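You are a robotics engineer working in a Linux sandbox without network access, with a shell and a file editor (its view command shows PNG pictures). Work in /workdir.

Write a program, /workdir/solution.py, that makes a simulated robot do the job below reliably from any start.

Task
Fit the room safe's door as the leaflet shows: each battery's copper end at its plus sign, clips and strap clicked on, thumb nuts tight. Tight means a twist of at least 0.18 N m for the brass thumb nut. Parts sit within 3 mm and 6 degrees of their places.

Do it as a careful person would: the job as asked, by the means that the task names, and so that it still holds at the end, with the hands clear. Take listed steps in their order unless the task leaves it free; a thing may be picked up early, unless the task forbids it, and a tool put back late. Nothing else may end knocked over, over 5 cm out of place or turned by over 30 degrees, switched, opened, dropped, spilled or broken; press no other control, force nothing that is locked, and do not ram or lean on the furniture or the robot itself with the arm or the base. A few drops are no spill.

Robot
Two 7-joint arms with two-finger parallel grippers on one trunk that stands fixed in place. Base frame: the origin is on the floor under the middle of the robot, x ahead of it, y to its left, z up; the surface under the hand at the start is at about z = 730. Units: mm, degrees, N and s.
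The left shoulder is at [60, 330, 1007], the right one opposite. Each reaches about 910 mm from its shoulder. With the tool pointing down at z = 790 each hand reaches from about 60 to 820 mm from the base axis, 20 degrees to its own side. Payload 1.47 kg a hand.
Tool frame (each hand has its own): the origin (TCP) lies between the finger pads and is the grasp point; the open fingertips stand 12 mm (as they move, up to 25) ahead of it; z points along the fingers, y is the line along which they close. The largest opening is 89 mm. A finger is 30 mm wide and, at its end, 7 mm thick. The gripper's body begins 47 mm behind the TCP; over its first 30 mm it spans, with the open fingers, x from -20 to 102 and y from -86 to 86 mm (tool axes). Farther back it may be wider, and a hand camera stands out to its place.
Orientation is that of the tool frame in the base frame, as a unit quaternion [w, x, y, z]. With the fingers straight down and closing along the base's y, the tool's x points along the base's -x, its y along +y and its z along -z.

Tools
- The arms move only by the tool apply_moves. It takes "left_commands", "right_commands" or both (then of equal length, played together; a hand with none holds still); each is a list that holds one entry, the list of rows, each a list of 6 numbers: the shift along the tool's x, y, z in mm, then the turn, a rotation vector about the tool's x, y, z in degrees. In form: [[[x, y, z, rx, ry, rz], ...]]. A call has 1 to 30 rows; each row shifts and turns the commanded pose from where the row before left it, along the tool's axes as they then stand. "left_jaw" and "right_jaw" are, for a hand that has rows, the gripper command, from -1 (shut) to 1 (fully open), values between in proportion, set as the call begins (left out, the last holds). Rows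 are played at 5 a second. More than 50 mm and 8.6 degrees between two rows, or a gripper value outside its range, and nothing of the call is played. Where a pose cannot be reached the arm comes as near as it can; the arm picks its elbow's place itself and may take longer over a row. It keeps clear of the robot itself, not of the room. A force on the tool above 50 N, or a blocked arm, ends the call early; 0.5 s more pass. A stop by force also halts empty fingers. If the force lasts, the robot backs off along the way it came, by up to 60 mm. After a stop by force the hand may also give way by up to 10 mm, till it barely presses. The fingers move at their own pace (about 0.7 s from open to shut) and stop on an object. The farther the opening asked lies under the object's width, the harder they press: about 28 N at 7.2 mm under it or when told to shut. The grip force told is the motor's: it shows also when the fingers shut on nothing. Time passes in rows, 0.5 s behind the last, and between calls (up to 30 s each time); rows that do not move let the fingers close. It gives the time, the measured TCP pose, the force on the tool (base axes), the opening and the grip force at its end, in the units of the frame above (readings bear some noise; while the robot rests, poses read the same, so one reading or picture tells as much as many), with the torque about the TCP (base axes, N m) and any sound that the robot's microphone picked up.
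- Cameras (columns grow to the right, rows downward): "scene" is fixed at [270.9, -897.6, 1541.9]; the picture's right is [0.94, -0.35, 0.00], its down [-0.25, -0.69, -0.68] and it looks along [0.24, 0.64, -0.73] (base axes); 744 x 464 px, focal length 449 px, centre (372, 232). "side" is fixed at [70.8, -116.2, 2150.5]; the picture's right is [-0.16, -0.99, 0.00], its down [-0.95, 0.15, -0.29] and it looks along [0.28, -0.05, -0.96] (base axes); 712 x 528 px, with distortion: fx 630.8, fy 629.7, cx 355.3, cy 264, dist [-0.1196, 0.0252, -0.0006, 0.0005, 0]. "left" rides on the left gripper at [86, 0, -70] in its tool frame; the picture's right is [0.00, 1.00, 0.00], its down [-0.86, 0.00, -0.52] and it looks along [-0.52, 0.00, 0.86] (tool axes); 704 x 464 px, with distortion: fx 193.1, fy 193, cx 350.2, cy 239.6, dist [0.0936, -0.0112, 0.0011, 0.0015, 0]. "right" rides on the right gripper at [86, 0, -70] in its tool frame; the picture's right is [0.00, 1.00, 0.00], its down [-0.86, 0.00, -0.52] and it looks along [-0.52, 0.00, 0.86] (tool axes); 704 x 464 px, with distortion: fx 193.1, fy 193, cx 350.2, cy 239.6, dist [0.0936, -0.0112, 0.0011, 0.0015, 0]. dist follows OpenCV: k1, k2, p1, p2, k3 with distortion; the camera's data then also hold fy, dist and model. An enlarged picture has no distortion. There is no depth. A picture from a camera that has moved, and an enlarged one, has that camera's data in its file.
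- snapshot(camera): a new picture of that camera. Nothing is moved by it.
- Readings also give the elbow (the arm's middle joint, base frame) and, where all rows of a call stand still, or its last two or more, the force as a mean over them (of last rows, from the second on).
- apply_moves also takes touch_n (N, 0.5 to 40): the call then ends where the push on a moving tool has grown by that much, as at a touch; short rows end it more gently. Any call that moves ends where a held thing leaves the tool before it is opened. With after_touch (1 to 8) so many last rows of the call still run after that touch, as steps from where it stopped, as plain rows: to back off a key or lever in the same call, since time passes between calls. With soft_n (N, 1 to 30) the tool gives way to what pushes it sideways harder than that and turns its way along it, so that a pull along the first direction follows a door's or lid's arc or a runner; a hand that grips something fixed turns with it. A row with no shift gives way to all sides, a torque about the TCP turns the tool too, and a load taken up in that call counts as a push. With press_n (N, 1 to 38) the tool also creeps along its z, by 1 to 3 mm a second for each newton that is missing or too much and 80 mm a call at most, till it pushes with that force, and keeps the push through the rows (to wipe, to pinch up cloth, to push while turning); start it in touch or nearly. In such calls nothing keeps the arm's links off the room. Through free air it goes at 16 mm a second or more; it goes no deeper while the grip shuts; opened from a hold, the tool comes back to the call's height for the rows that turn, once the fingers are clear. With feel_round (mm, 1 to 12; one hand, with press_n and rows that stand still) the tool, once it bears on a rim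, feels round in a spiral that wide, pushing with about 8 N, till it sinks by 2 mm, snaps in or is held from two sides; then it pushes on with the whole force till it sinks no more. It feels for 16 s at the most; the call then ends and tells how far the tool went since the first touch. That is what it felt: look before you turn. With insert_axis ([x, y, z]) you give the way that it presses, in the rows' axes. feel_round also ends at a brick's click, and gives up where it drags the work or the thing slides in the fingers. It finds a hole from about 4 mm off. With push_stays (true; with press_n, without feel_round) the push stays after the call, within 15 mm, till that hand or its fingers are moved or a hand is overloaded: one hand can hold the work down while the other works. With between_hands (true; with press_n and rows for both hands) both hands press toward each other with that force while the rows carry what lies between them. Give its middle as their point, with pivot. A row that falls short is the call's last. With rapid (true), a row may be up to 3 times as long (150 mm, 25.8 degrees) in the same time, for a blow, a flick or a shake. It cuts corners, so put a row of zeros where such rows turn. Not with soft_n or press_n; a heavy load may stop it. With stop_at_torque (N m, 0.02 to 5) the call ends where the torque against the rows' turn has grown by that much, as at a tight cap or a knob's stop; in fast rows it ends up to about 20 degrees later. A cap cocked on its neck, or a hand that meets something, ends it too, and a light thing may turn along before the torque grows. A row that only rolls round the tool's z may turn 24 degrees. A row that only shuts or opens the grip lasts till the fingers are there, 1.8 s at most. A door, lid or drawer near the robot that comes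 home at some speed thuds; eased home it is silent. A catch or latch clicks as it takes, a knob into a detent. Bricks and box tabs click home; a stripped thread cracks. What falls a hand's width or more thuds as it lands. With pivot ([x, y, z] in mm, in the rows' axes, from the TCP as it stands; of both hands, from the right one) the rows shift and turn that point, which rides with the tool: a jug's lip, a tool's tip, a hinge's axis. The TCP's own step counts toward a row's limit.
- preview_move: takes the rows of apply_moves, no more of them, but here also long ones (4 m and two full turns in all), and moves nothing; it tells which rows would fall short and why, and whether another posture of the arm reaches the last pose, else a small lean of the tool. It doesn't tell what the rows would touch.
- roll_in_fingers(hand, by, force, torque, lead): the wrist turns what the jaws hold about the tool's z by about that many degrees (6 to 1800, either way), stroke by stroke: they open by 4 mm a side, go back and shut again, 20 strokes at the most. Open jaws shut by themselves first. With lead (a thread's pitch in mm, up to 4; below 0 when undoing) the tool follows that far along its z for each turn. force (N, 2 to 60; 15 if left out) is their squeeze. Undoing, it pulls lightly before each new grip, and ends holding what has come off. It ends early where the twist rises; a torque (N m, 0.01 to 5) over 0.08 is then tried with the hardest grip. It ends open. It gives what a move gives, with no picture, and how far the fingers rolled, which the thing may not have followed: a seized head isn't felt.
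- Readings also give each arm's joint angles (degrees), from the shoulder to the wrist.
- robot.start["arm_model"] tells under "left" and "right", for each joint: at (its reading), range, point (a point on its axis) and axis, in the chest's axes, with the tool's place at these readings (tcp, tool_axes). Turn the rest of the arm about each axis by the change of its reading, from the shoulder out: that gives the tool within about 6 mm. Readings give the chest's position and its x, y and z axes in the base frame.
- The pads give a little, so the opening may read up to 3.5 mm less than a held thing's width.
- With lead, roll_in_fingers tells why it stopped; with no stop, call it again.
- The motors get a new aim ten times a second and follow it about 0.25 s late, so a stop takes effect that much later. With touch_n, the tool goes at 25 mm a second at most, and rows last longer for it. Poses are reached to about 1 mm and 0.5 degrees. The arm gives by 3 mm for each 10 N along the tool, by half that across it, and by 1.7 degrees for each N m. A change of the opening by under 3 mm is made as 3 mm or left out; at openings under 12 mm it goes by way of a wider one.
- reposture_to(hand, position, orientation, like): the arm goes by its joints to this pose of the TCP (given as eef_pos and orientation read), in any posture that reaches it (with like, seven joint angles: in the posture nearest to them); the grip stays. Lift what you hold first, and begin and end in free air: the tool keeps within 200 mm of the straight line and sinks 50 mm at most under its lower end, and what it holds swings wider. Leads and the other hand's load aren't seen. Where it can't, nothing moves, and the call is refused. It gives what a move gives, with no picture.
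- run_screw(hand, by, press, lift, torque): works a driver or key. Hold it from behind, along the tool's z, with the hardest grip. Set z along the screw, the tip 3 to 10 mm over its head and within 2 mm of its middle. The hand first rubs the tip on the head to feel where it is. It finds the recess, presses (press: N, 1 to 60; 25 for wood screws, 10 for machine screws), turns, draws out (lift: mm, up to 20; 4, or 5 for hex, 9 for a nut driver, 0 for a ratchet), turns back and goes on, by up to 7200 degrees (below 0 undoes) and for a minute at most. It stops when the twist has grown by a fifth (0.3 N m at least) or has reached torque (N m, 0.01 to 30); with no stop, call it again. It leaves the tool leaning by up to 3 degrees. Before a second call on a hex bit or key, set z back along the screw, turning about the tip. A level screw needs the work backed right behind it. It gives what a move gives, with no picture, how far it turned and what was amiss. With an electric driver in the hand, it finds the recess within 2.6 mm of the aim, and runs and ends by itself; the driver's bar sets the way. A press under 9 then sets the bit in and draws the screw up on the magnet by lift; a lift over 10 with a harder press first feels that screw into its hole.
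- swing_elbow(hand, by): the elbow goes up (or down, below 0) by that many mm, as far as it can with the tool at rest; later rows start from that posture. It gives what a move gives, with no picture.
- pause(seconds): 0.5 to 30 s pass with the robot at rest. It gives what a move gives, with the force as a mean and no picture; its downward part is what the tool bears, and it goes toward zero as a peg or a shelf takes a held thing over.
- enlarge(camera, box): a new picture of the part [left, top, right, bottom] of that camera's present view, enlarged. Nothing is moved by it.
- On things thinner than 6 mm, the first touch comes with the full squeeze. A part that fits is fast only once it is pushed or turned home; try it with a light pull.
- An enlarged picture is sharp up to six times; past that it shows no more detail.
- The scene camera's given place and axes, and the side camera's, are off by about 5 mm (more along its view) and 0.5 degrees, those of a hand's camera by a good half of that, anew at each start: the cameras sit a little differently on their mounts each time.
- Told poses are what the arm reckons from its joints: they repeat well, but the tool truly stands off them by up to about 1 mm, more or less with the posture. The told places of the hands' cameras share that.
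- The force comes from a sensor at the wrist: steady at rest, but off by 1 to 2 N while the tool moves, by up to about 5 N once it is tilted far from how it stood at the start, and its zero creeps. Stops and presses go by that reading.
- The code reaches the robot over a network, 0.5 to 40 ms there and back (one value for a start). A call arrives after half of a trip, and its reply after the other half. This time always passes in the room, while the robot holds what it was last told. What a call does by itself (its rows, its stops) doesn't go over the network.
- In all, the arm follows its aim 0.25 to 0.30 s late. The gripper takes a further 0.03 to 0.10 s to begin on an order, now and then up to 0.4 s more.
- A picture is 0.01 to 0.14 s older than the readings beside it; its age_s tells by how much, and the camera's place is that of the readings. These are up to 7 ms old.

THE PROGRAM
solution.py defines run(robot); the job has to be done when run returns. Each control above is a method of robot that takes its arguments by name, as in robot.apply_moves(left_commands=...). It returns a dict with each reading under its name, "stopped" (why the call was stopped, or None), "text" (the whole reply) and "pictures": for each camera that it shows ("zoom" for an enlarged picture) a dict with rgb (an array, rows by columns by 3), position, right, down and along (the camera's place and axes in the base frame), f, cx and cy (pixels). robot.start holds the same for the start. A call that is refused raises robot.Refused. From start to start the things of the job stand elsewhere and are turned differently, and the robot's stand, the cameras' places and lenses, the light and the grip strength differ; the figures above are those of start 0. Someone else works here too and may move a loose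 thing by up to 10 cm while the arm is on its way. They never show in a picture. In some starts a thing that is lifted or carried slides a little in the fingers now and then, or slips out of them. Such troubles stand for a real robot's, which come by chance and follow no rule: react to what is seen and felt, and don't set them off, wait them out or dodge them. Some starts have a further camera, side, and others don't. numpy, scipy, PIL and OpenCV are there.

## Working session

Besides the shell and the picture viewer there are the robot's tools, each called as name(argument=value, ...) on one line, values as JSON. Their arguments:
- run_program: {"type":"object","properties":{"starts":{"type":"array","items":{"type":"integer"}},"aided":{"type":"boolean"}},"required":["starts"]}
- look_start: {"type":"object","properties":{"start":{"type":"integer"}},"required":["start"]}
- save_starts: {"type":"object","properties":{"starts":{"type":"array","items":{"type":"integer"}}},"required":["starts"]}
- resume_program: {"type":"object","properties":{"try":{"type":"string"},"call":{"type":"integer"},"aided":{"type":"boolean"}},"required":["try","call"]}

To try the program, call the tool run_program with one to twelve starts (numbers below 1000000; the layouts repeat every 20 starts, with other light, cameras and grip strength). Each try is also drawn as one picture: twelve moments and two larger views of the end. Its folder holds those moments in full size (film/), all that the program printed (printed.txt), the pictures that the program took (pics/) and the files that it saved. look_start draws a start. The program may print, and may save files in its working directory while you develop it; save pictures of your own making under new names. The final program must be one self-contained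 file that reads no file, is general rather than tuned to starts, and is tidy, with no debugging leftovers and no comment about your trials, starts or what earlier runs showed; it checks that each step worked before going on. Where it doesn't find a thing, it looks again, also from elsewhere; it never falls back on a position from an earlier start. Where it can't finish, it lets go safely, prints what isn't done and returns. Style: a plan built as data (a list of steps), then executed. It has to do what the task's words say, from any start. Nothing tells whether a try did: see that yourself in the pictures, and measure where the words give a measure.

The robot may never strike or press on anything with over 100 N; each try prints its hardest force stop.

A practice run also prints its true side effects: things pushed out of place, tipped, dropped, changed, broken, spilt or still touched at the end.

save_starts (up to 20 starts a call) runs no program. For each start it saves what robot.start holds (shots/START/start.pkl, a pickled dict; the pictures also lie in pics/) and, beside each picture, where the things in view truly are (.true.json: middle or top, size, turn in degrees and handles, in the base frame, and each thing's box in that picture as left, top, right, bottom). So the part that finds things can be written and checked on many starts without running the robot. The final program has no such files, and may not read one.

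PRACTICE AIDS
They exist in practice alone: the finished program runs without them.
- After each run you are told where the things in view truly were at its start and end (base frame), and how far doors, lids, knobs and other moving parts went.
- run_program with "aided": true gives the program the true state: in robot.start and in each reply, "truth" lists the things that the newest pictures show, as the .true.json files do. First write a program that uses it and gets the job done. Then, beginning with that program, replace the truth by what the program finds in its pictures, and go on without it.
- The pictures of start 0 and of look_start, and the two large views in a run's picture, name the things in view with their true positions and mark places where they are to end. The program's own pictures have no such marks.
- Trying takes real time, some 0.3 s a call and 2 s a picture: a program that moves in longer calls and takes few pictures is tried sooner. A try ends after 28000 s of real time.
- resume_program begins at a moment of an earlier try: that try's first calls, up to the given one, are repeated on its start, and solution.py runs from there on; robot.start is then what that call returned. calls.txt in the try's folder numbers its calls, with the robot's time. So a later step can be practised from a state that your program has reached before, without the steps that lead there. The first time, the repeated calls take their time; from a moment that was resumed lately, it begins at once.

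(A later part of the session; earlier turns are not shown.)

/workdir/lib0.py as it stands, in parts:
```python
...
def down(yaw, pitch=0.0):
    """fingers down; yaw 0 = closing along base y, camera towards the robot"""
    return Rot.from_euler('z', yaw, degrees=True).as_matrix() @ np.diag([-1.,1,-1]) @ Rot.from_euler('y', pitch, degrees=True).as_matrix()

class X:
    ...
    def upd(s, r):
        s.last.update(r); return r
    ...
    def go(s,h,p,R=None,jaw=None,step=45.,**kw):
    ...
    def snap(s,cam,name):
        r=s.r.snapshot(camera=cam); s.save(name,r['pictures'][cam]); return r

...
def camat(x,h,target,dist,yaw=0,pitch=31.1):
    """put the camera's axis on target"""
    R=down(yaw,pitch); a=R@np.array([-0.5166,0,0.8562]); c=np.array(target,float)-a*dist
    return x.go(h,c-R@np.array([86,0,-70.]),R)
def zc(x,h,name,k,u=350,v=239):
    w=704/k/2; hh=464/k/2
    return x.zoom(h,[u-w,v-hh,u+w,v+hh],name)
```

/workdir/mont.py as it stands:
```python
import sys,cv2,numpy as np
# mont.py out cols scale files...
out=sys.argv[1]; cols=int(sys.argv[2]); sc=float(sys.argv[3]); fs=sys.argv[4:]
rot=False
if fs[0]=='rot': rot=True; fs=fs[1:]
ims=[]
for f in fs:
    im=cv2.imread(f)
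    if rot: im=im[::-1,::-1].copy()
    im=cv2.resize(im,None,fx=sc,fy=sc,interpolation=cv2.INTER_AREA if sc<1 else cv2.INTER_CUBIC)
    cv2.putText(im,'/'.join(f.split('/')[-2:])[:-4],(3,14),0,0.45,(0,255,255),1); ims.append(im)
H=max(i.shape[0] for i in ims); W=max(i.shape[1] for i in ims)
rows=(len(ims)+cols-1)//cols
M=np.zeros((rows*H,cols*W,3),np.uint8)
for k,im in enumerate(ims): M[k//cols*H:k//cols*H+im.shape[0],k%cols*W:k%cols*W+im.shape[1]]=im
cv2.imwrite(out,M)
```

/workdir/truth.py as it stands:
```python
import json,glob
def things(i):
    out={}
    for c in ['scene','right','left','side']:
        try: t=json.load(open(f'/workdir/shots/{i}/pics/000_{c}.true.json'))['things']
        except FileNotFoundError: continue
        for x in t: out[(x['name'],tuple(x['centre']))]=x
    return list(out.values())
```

View /workdir/tmp/m.png

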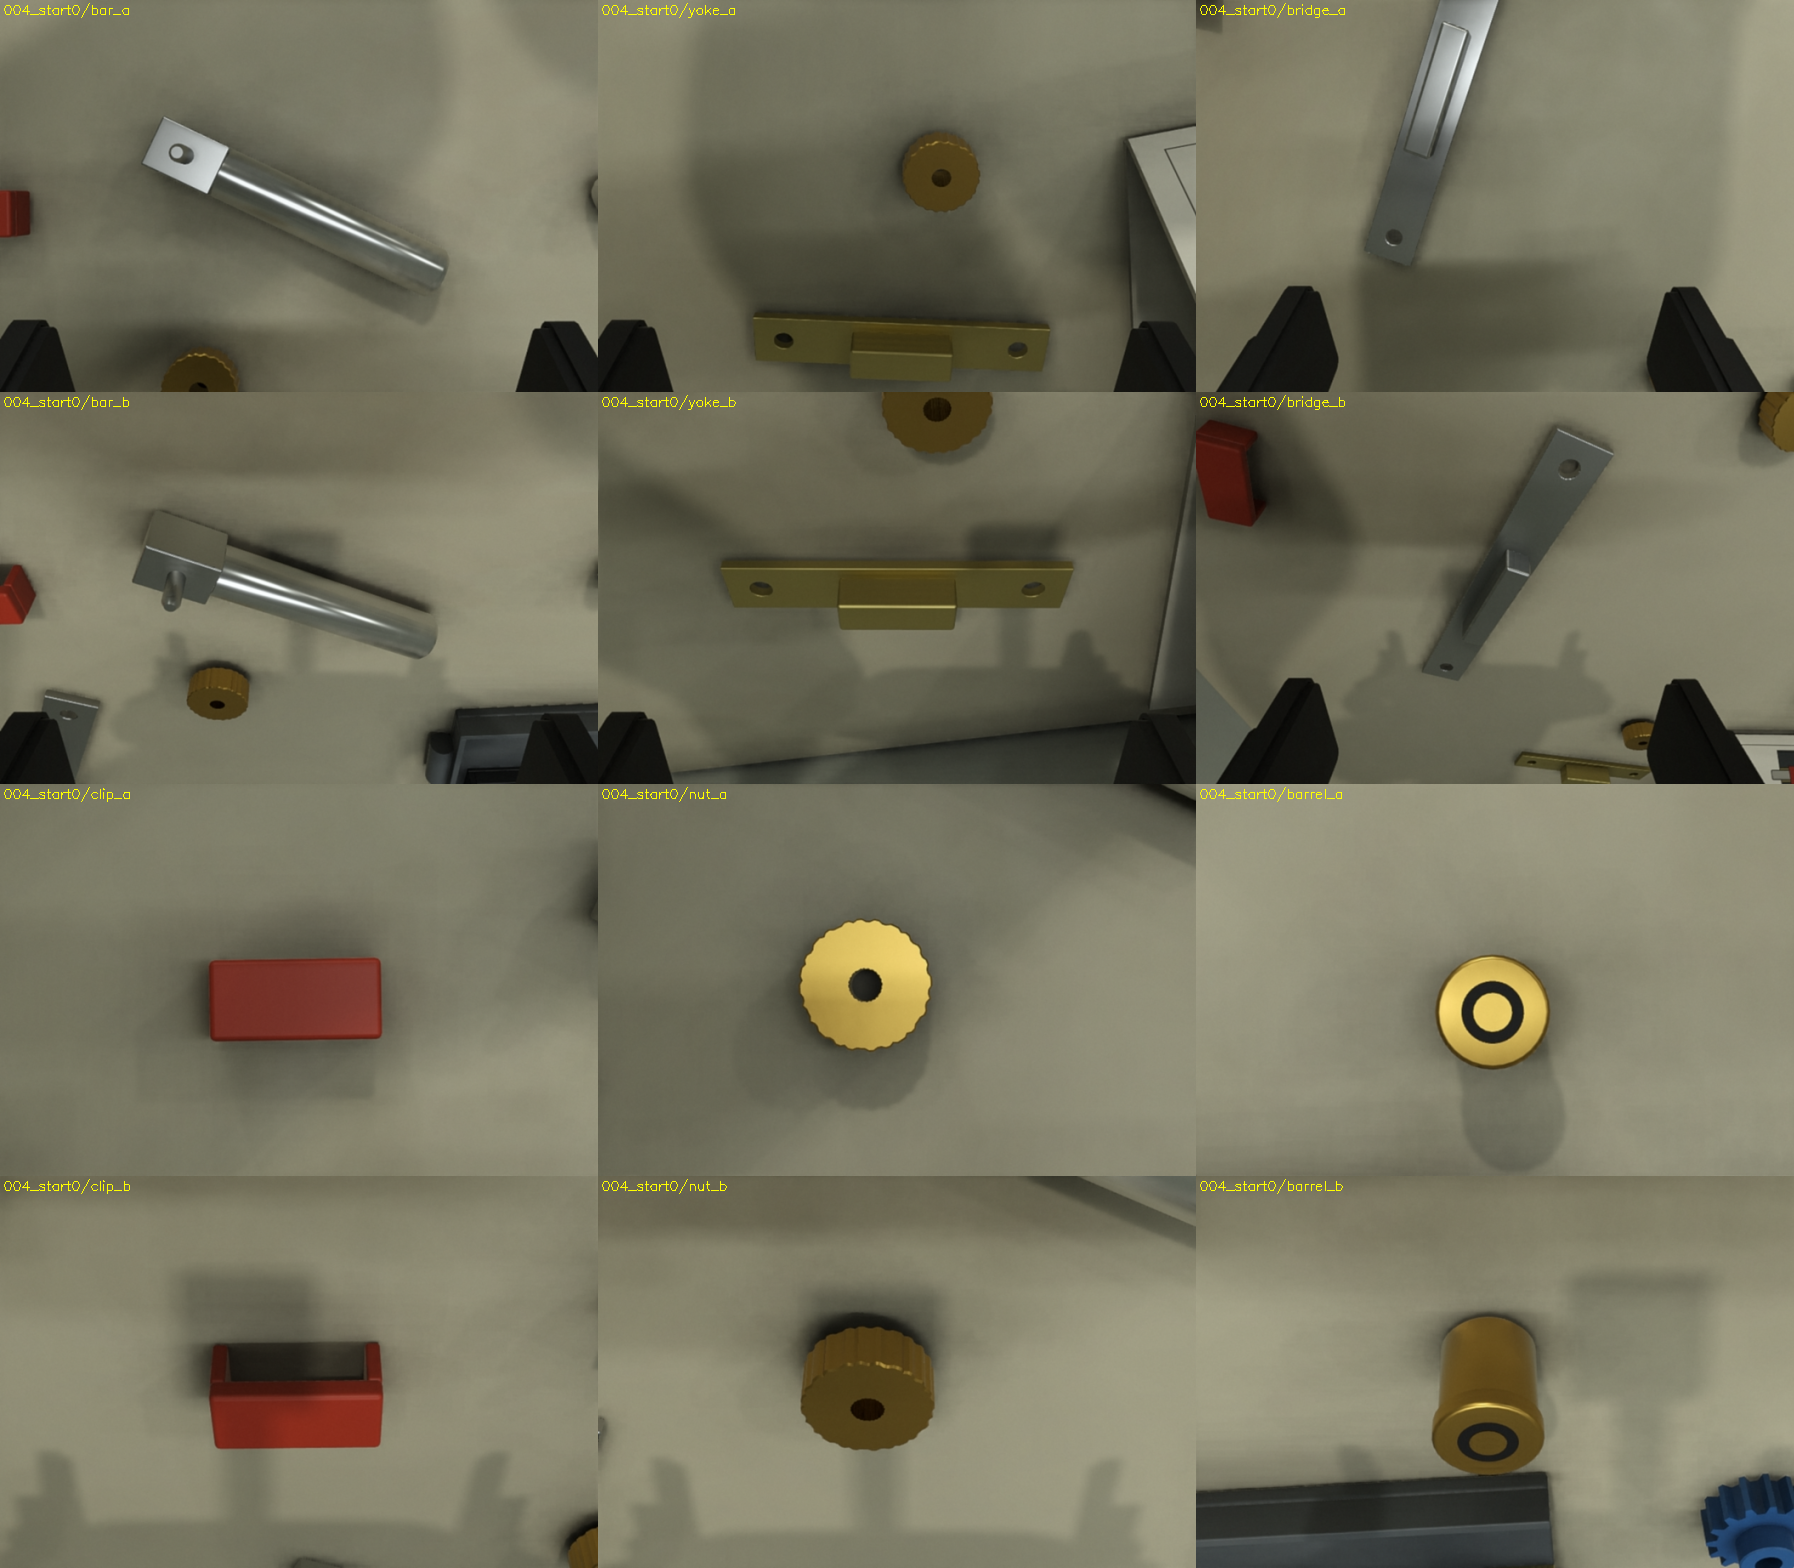

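View /workdir/tmp/m2.png

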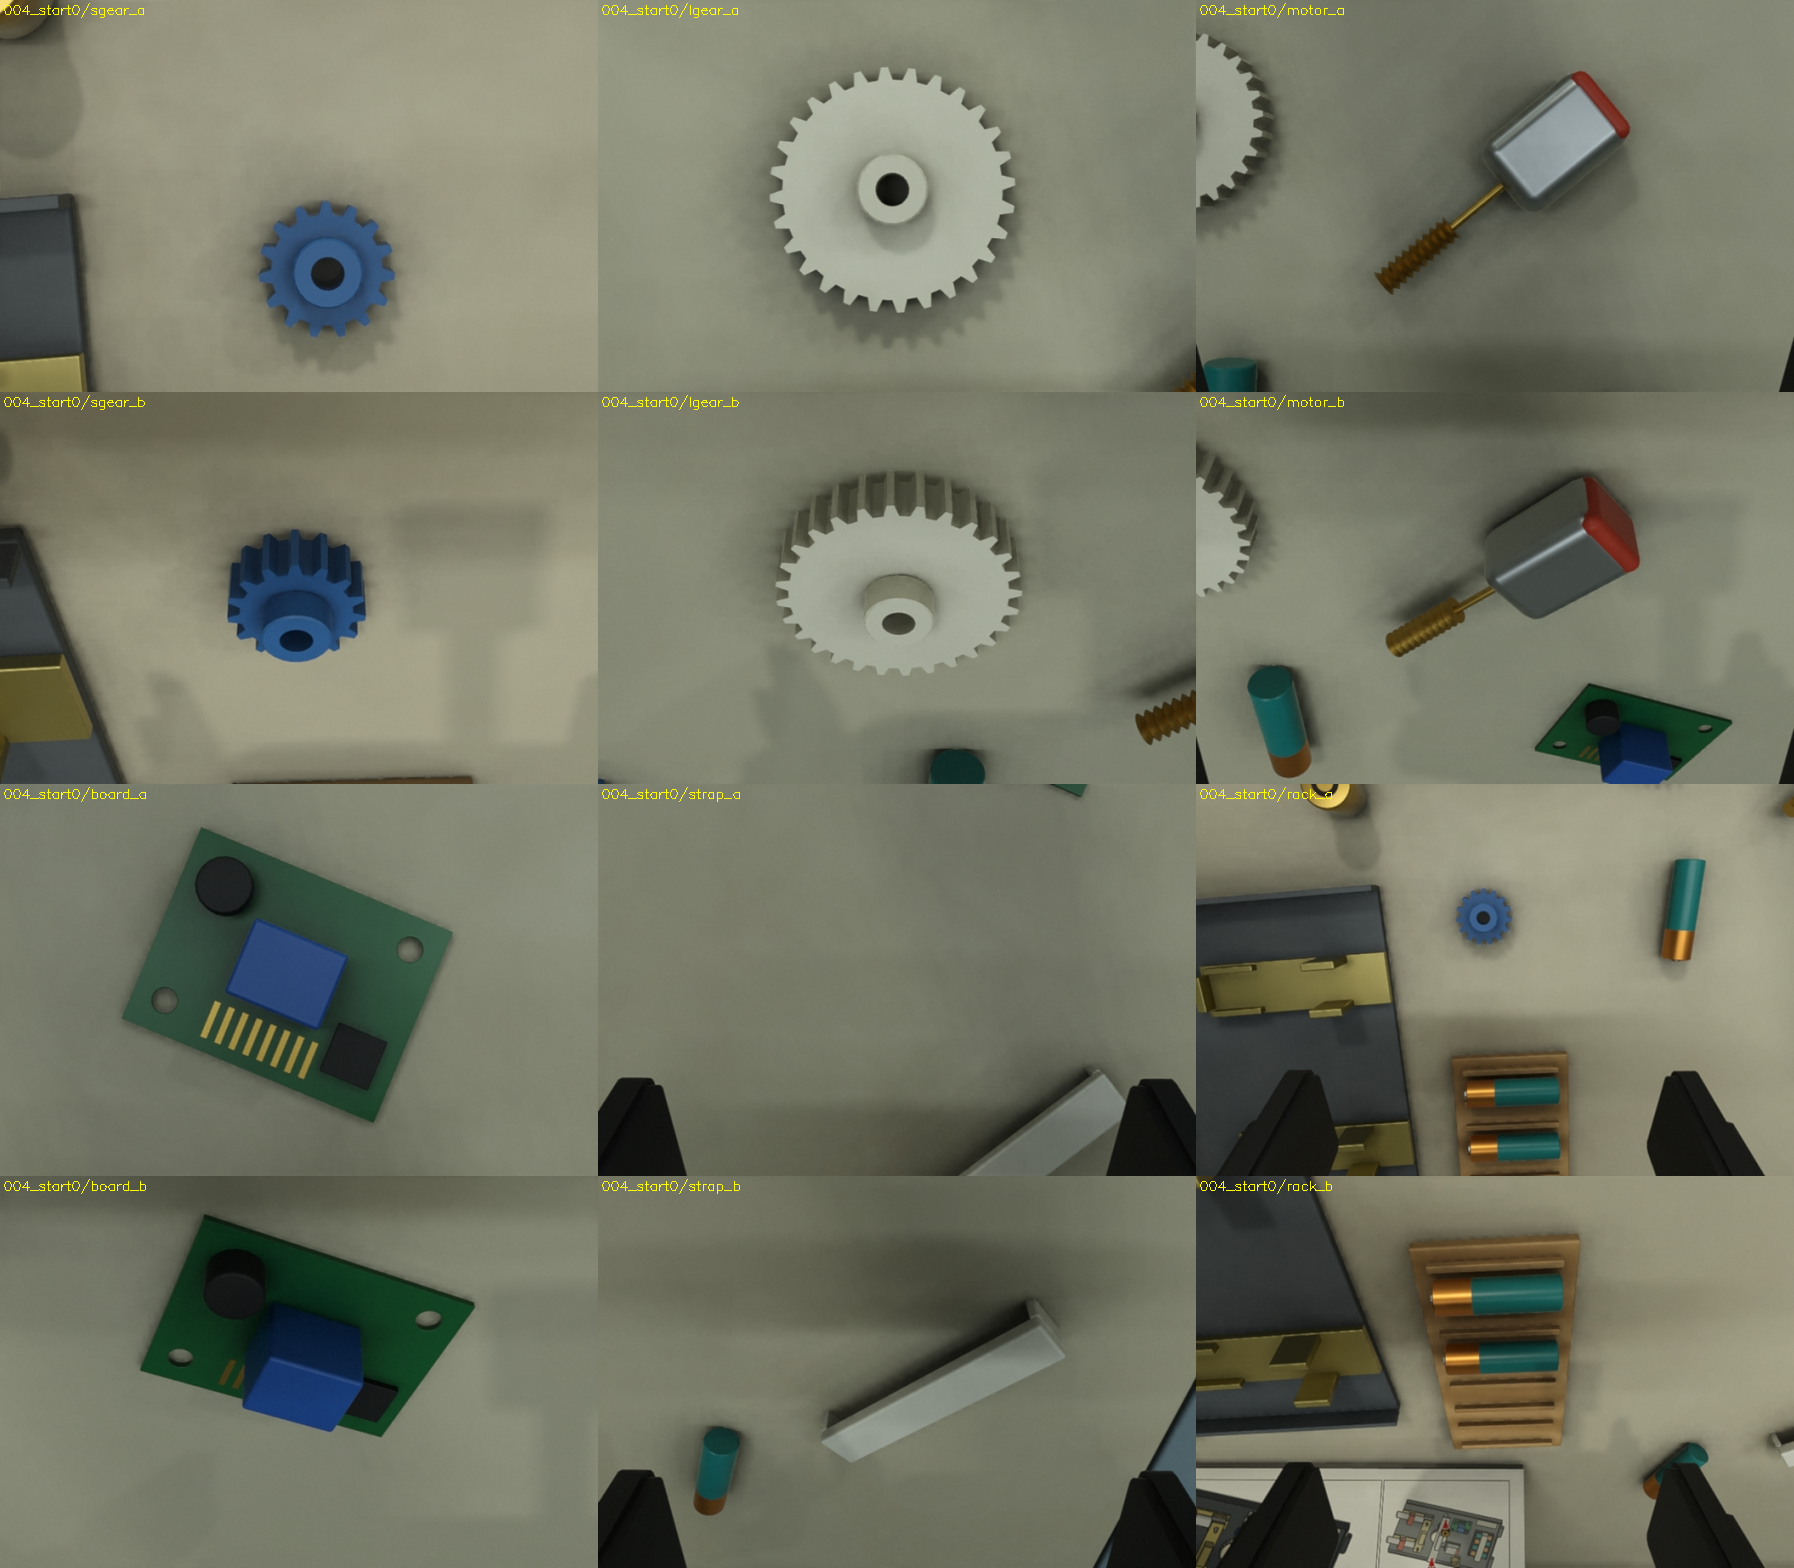

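```bash
cd /workdir
cat lib0.py > solution.py; cat >> solution.py <<'EOF'
def run(robot):
    x=X(robot); h='right'
    D=np.array([603,-195,735.]); a=np.radians(95); ex=np.array([np.cos(a),np.sin(a),0]); ey=np.array([-np.sin(a),np.cos(a),0])
    k=0; T=time.time()
    for (u,v,yaw,pitch,dist,z) in [(-90,0,0,31,200,2.8),(0,0,0,31,200,2.5),(90,0,0,31,200,3),
         (90,0,0,-10,190,3),(0,0,0,-10,190,2.8),(-100,0,0,-10,190,3),
         (-100,0,90,-5,190,3),(-20,0,90,-5,190,2.8),(90,0,90,-5,190,2.8),
         (90,10,170,5,190,3),(0,10,170,5,190,2.8),(-100,10,170,5,190,3),
         (-100,0,250,0,190,3),(-20,0,250,0,190,2.8),(80,0,250,0,190,2.8)]:
        r=camat(x,h,D+u*ex+v*ey,dist,yaw=yaw,pitch=pitch); print(k,r['right_eef_pos'],r['right_joint angles'],r['text'].split('allow')[-1][:50].replace('\n',' '),round(time.time()-T,1))
        zc(x,h,f'd{k}',z,v=215); k+=1
    for yaw in (170,90,0): x.go(h,[480,-200,900],down(yaw))
    for i,d in enumerate([[0,0,0],[0.3,0,0],[0.3,0,0],[-0.3,0,0],[0,0.3,0],[0,0.3,0],[0,-0.3,0],[2,0,0],[-2,0,0],[0,0,20],[0,0,0],[0,0,-20],[0,0,0],[40,0,0],[-40,0,0],[0,40,0],[0,-40,0],[0,0,0]]):
        r=x.upd(robot.apply_moves(right_commands=[[d+[0,0,0]]])); print(d,r['right_eef_pos'],r['right_orientation'],r['time'],round(time.time()-T,1))
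    r=x.go(h,[400,-350,900],down(0),jaw=-1); 
    r=x.upd(robot.apply_moves(right_commands=[[[0]*6]*3])); print(r['text']); print([k for k in r])
    zc(x,h,'shut',4,v=290); x.snap(h,'shut0')
    for j in (-0.6,0,1):
        r=x.upd(robot.apply_moves(right_commands=[[[0]*6]],right_jaw=j)); print(j,r['right_width'],r['time'])
        zc(x,h,f'jaw{j}',2.5,v=290)
    r=robot.preview_move(right_commands=[[[-450,0,150,0,0,0]]]); print(r)
EOF
```

```text
(no output)
```

run_program(starts=[0])

```text
start 0: the program ran to its end; ended at 55 s after 62 calls; force stops 0; side effects: none; picture: runs/005_start0/film.png
truly, at the start (base frame, mm): safe door middle [603.0, -200.0, 750.0], turned 95.0 degrees; locking bar middle [407.0, -270.0, 745.0], turned -63.0 degrees; locking bar middle [434.0, -426.0, 745.0], turned 65.0 degrees; yoke middle [809.0, -483.0, 738.0], turned -15.0 degrees; large gear middle [415.0, 87.0, 738.0], turned -26.0 degrees; small gear middle [510.0, 1.0, 738.0], turned 5.0 degrees; worm motor middle [435.0, 175.0, 740.0], turned -50.0 degrees; circuit board middle [524.0, 225.0, 739.0], turned 68.0 degrees; key barrel middle [452.0, -67.0, 743.0], turned 34.0 degrees; double-a battery middle [604.0, 15.0, 743.0], turned -87.0 degrees; double-a battery middle [637.0, 17.0, 743.0], turned -87.0 degrees; double-a battery middle [508.0, 101.0, 737.0], turned -3.0 degrees; double-a battery middle [745.0, 127.0, 737.0], turned -19.0 degrees; gear bridge middle [587.0, -561.0, 738.0], turned 67.0 degrees; guide clip middle [436.0, -540.0, 737.0], turned 1.0 degrees; guide clip middle [523.0, -659.0, 737.0], turned -106.0 degrees
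truly, at the end (base frame, mm): safe door middle [603.0, -200.0, 750.0], turned 95.0 degrees; locking bar middle [407.0, -270.0, 745.0], turned -63.0 degrees; locking bar middle [434.0, -426.0, 745.0], turned 65.0 degrees; yoke middle [809.0, -483.0, 738.0], turned -15.0 degrees; large gear middle [415.0, 87.0, 738.0], turned -26.0 degrees; small gear middle [510.0, 1.0, 738.0], turned 5.0 degrees; worm motor middle [435.0, 175.0, 740.0], turned -50.0 degrees; circuit board middle [524.0, 225.0, 739.0], turned 68.0 degrees; key barrel middle [452.0, -67.0, 743.0], turned 34.0 degrees; double-a battery middle [604.0, 15.0, 743.0], turned -87.0 degrees; double-a battery middle [637.0, 17.0, 743.0], turned -87.0 degrees; double-a battery middle [508.0, 101.0, 737.0], turned -3.0 degrees; double-a battery middle [745.0, 127.0, 737.0], turned -19.0 degrees; gear bridge middle [587.0, -561.0, 738.0], turned 67.0 degrees; guide clip middle [436.0, -540.0, 737.0], turned 1.0 degrees; guide clip middle [523.0, -659.0, 737.0], turned -106.0 degrees
0.197, 0.98, 0.001] 39.3 67.3
[-2, 0, 0] [479.7, -199.7, 899.7] [0.001, -0.196, 0.981, 0.002] 40.0 68.2
[0, 0, 20] [479.9, -199.5, 879.7] [0.002, -0.196, 0.981, 0.001] 40.9 69.5
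[0, 0, 0] [479.8, -199.7, 879.5] [0.001, -0.196, 0.981, 0.002] 41.7 70.4
[0, 0, -20] [479.3, -199.5, 899.4] [0.002, -0.197, 0.98, 0.002] 42.4 71.3
[0, 0, 0] [479.5, -199.6, 899.1] [0.001, -0.196, 0.981, 0.002] 43.2 72.3
[40, 0, 0] [442.7, -215.0, 899.4] [0.002, -0.197, 0.98, 0.001] 44.4 73.8
[-40, 0, 0] [479.9, -199.8, 899.6] [0.001, -0.196, 0.981, 0.002] 45.1 75.5
[0, 40, 0] [472.8, -182.7, 899.4] [0.0, -0.2, 0.98, 0.008] 46.0 76.5
[0, -40, 0] [488.6, -219.3, 898.5] [-0.001, -0.2, 0.98, 0.009] 46.8 77.4
[0, 0, 0] [488.6, -219.2, 898.7] [0.0, -0.2, 0.98, 0.008] 47.5 78.2
time: 51.8
left_eef_pos: [427.4, 175.2, 1038.3]
left_orientation: [-0.001, 0.0, 1.0, -0.001]
left_contact_force: [0.0, 0.1, 0.2]
left_mean force: [-0.09, 0.13, 0.17]
left_wrist_torque: [-0.01, 0.0, 0.0]
left_width: 88.7
left_grip_force: 0.0
left_joint angles: [39.3, -16.1, -14.5, 121.2, -4.0, 74.5, -153.6]
left_elbow: [42.9, 360.8, 1303.1]
right_eef_pos: [399.4, -349.3, 900.6]
right_orientation: [-0.003, 0.002, 1.0, -0.001]
right_contact_force: [-0.2, -0.2, 0.2]
right_mean force: [-0.08, -0.2, 0.14]
right_wrist_torque: [0.04, -0.02, 0.0]
right_width: 0.0
right_grip_force: 22.9
right_joint angles: [-60.5, -34.3, 54.3, 146.8, 31.8, 59.5, 151.1]
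right_elbow: [27.8, -187.0, 1265.9]
right joints allow a turn about the tool's z of: [50.0, -360.0]
chest position: [-0.0, 0.0, 1007.0]
chest axes: [[1.0, 0.0, 0.0], [0.0, 1.0, 0.0], [0.0, 0.0, 1.0]]
['stopped', 'text', 'time', 'left_eef_pos', 'left_orientation', 'left_contact_force', 'left_mean force', 'left_wrist_torque', 'left_width', 'left_grip_force', 'left_joint angles', 'left_elbow', 'right_eef_pos', 'right_orientation', 'right_contact_force', 'right_mean force', 'right_wrist_torque', 'right_width', 'right_grip_force', 'right_joint angles', 'right_elbow', "right joints allow a turn about the tool's z of", 'chest position', 'chest axes', 'pictures']
-0.6 18.1 52.8
0 44.8 53.8
1 88.7 55.0
{'stopped': None, 'text': 'right hand would fall short: row 1 (row 1: joint 1 at its end (1 is at the shoulder); short by 69.0 mm and 0.0 degrees; no clear posture reaches the last pose from here)', 'right hand would fall short': 'row 1 (row 1: joint 1 at its end (1 is at the shoulder); short by 69.0 mm and 0.0 degrees; no clear posture reaches the last pose from here)', 'pictures': {}}
```

```bash
cd /workdir; cat runs/005_start0/printed.txt | cut -c1-900
```

```text
0 [643.5, -281.4, 834.2] [3.5, 73.1, 2.1, 22.4, 0.2, 114.7, -175.3]  a turn about the tool's z of: [360.0, 0.0] chest  4.5
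1 [639.5, -251.5, 831.5] [5.7, 76.2, 3.1, 17.4, 0.8, 116.8, -172.6]  a turn about the tool's z of: [350.0, 0.0] chest  8.4
2 [637.2, -226.2, 831.9] [7.1, 71.0, 4.7, 27.0, 0.5, 112.2, -170.1]  a turn about the tool's z of: [350.0, -10.0] ches 11.7
3 [567.1, -104.5, 823.6] [20.6, 21.7, 4.5, 116.7, -10.6, 33.2, -146.9]  a turn about the tool's z of: [360.0, -60.0] ches 15.4
4 [574.3, -195.2, 824.1] [10.5, 17.6, 4.6, 123.3, -7.1, 29.6, -159.3]  a turn about the tool's z of: [360.0, -50.0] ches 18.3
5 [584.1, -294.8, 825.1] [0.2, 16.4, 3.8, 124.8, -3.8, 28.9, -173.0]  a turn about the tool's z of: [360.0, -40.0] ches 21.0
6 [596.7, -303.5, 825.7] [-65.6, 85.0, 94.7, 112.2, -85.4, 85.0, -175.2]  a turn about the tool's z of: [350.0, 0.0] chest  25.5
7 [596.9, -303.8, 825.3] [-65.0, 90.7, 98.0, 112.1, -89.4, 90.2, -175.1]  a turn about the tool's z of: [350.0, 0.0] chest  29.2
8 [596.8, -304.1, 825.0] [-65.0, 90.6, 98.0, 112.1, -89.4, 90.2, -175.1]  a turn about the tool's z of: [350.0, 0.0] chest  31.5
9 [596.8, -304.1, 825.0] [-65.0, 90.6, 98.0, 112.1, -89.4, 90.2, -175.1]  a turn about the tool's z of: [350.0, 0.0] chest  33.8
10 [596.8, -304.1, 825.0] [-65.0, 90.6, 98.0, 112.1, -89.4, 90.2, -175.1]  a turn about the tool's z of: [350.0, 0.0] chest  36.0
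11 [596.8, -304.1, 825.0] [-65.0, 90.6, 98.0, 112.1, -89.4, 90.2, -175.1]  a turn about the tool's z of: [350.0, 0.0] chest  38.2
12 [616.5, -284.1, 827.9] [-53.4, 85.0, 95.8, 99.4, -83.7, 95.1, -23.9]  a turn about the tool's z of: [200.0, -150.0] che 43.9
13 [609.3, -203.2, 827.4] [-44.4, 85.1, 95.7, 98.5, -84.5, 95.1, -15.2]  a turn about the tool's z of: [190.0, -160.0] che 46.5
14 [599.5, -104.6, 828.1] [-31.5, 84.7, 95.0, 93.1, -84.3, 94.4, -8.3]  a turn about the tool's z of: [180.0, -160.0] che 48.9
[0, 0, 0] [479.9, -200.6, 899.7] [0.001, -0.196, 0.981, 0.002] 34.0 60.5
[0.3, 0, 0] [480.0, -200.6, 899.8] [0.001, -0.196, 0.981, 0.002] 34.8 61.3
[0.3, 0, 0] [480.0, -200.6, 899.7] [0.001, -0.196, 0.981, 0.002] 35.5 62.1
[-0.3, 0, 0] [480.0, -200.6, 899.8] [0.001, -0.196, 0.981, 0.002] 36.3 62.9
[0, 0.3, 0] [480.0, -200.6, 899.8] [0.001, -0.196, 0.981, 0.002] 37.0 63.8
[0, 0.3, 0] [479.0, -200.1, 899.8] [0.001, -0.197, 0.98, 0.002] 37.8 64.7
[0, -0.3, 0] [479.0, -200.2, 899.8] [0.001, -0.196, 0.981, 0.002] 38.5 65.6
[2, 0, 0] [477.8, -200.7, 899.6] [0.002, -0.197, 0.98, 0.001] 39.3 67.3
[-2, 0, 0] [479.7, -199.7, 899.7] [0.001, -0.196, 0.981, 0.002] 40.0 68.2
[0, 0, 20] [479.9, -199.5, 879.7] [0.002, -0.196, 0.981, 0.001] 40.9 69.5
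[0, 0, 0] [479.8, -199.7, 879.5] [0.001, -0.196, 0.981, 0.002] 41.7 70.4
[0, 0, -20] [479.3, -199.5, 899.4] [0.002, -0.197, 0.98, 0.002] 42.4 71.3
[0, 0, 0] [479.5, -199.6, 899.1] [0.001, -0.196, 0.981, 0.002] 43.2 72.3
[40, 0, 0] [442.7, -215.0, 899.4] [0.002, -0.197, 0.98, 0.001] 44.4 73.8
[-40, 0, 0] [479.9, -199.8, 899.6] [0.001, -0.196, 0.981, 0.002] 45.1 75.5
[0, 40, 0] [472.8, -182.7, 899.4] [0.0, -0.2, 0.98, 0.008] 46.0 76.5
[0, -40, 0] [488.6, -219.3, 898.5] [-0.001, -0.2, 0.98, 0.009] 46.8 77.4
[0, 0, 0] [488.6, -219.2, 898.7] [0.0, -0.2, 0.98, 0.008] 47.5 78.2
time: 51.8
left_eef_pos: [427.4, 175.2, 1038.3]
left_orientation: [-0.001, 0.0, 1.0, -0.001]
left_contact_force: [0.0, 0.1, 0.2]
left_mean force: [-0.09, 0.13, 0.17]
left_wrist_torque: [-0.01, 0.0, 0.0]
left_width: 88.7
left_grip_force: 0.0
left_joint angles: [39.3, -16.1, -14.5, 121.2, -4.0, 74.5, -153.6]
left_elbow: [42.9, 360.8, 1303.1]
right_eef_pos: [399.4, -349.3, 900.6]
right_orientation: [-0.003, 0.002, 1.0, -0.001]
right_contact_force: [-0.2, -0.2, 0.2]
right_mean force: [-0.08, -0.2, 0.14]
right_wrist_torque: [0.04, -0.02, 0.0]
right_width: 0.0
right_grip_force: 22.9
right_joint angles: [-60.5, -34.3, 54.3, 146.8, 31.8, 59.5, 151.1]
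right_elbow: [27.8, -187.0, 1265.9]
right joints allow a turn about the tool's z of: [50.0, -360.0]
chest position: [-0.0, 0.0, 1007.0]
chest axes: [[1.0, 0.0, 0.0], [0.0, 1.0, 0.0], [0.0, 0.0, 1.0]]
['stopped', 'text', 'time', 'left_eef_pos', 'left_orientation', 'left_contact_force', 'left_mean force', 'left_wrist_torque', 'left_width', 'left_grip_force', 'left_joint angles', 'left_elbow', 'right_eef_pos', 'right_orientation', 'right_contact_force', 'right_mean force', 'right_wrist_torque', 'right_width', 'right_grip_force', 'right_joint angles', 'right_elbow', "right joints allow a turn about the tool's z of", 'chest position', 'chest axes', 'pictures']
-0.6 18.1 52.8
0 44.8 53.8
1 88.7 55.0
{'stopped': None, 'text': 'right hand would fall short: row 1 (row 1: joint 1 at its end (1 is at the shoulder); short by 69.0 mm and 0.0 degrees; no clear posture reaches the last pose from here)', 'right hand would fall short': 'row 1 (row 1: joint 1 at its end (1 is at the shoulder); short by 69.0 mm and 0.0 degrees; no clear posture reaches the last pose from here)', 'pictures': {}}
```

```bash
cd /workdir
python3 - <<'EOF'
from truth import things
import numpy as np
for i in range(20):
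    T=things(i); s=''
    for t in T:
        c=np.array(t['centre'][:2]); r=np.linalg.norm(c-[60,-330]); l=np.linalg.norm(c-[60,330])
        if t['name']=='safe door': s=f'door R{r:.0f} L{l:.0f} | '+s
        elif r>690 or r<260: s+=f"{t['name'][-7:]} R{r:.0f} L{l:.0f}; "
    print(i,s)
EOF
python3 - <<'EOF'
import pickle,numpy as np,cv2
ims=[]
for i in (3,7,8,11,13,14,17,19):
    s=pickle.load(open(f'shots/{i}/start.pkl','rb'))
    im=s['pictures']['right']['rgb'][20:380,:,::-1].copy(); cv2.putText(im,str(i),(5,25),0,1,(0,255,255),2); ims.append(im)
cv2.imwrite('tmp/m.png',np.vstack([np.hstack(ims[r*2:r*2+2]) for r in range(4)]))
EOF
```

```text
0 door R558 L759 | yoke R764 L1105; t board R723 L476; battery R823 L714; 
1 door R411 L624 | t board R704 L426; battery R721 L657; 
2 door R423 L682 | yoke R713 L1116; 
3 door R390 L703 | 
4 door R431 L695 | m motor R786 L618; battery R761 L719; 
5 door R386 L723 | ll gear R752 L751; t board R692 L514; 
6 door R374 L592 | ing bar R212 L573; yoke R259 L795; battery R743 L605; 
7 door R381 L735 | yoke R227 L772; m motor R754 L767;  barrel R249 L657; 
8 door R330 L743 |  barrel R690 L547; 
9 door R455 L659 | ll gear R795 L517; battery R815 L639; battery R843 L693;  bridge R721 L1090; 
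10 door R465 L737 | battery R813 L695;  bridge R703 L1126; 
11 door R294 L746 | 
12 door R419 L699 | ge gear R714 L498; 
13 door R456 L728 | battery R756 L715; battery R770 L677; 
14 door R409 L721 | 
15 door R396 L707 | t board R805 L729; battery R728 L727; 
16 door R418 L678 | ge gear R254 L738;  barrel R786 L679; battery R732 L699; 
17 door R452 L788 | battery R724 L734; 
18 door R466 L653 | ll gear R724 L371; t board R895 L635; battery R728 L517; battery R707 L652; battery R785 L699; 
19 door R323 L701 | ing bar R258 L868; ge gear R191 L603; 
```

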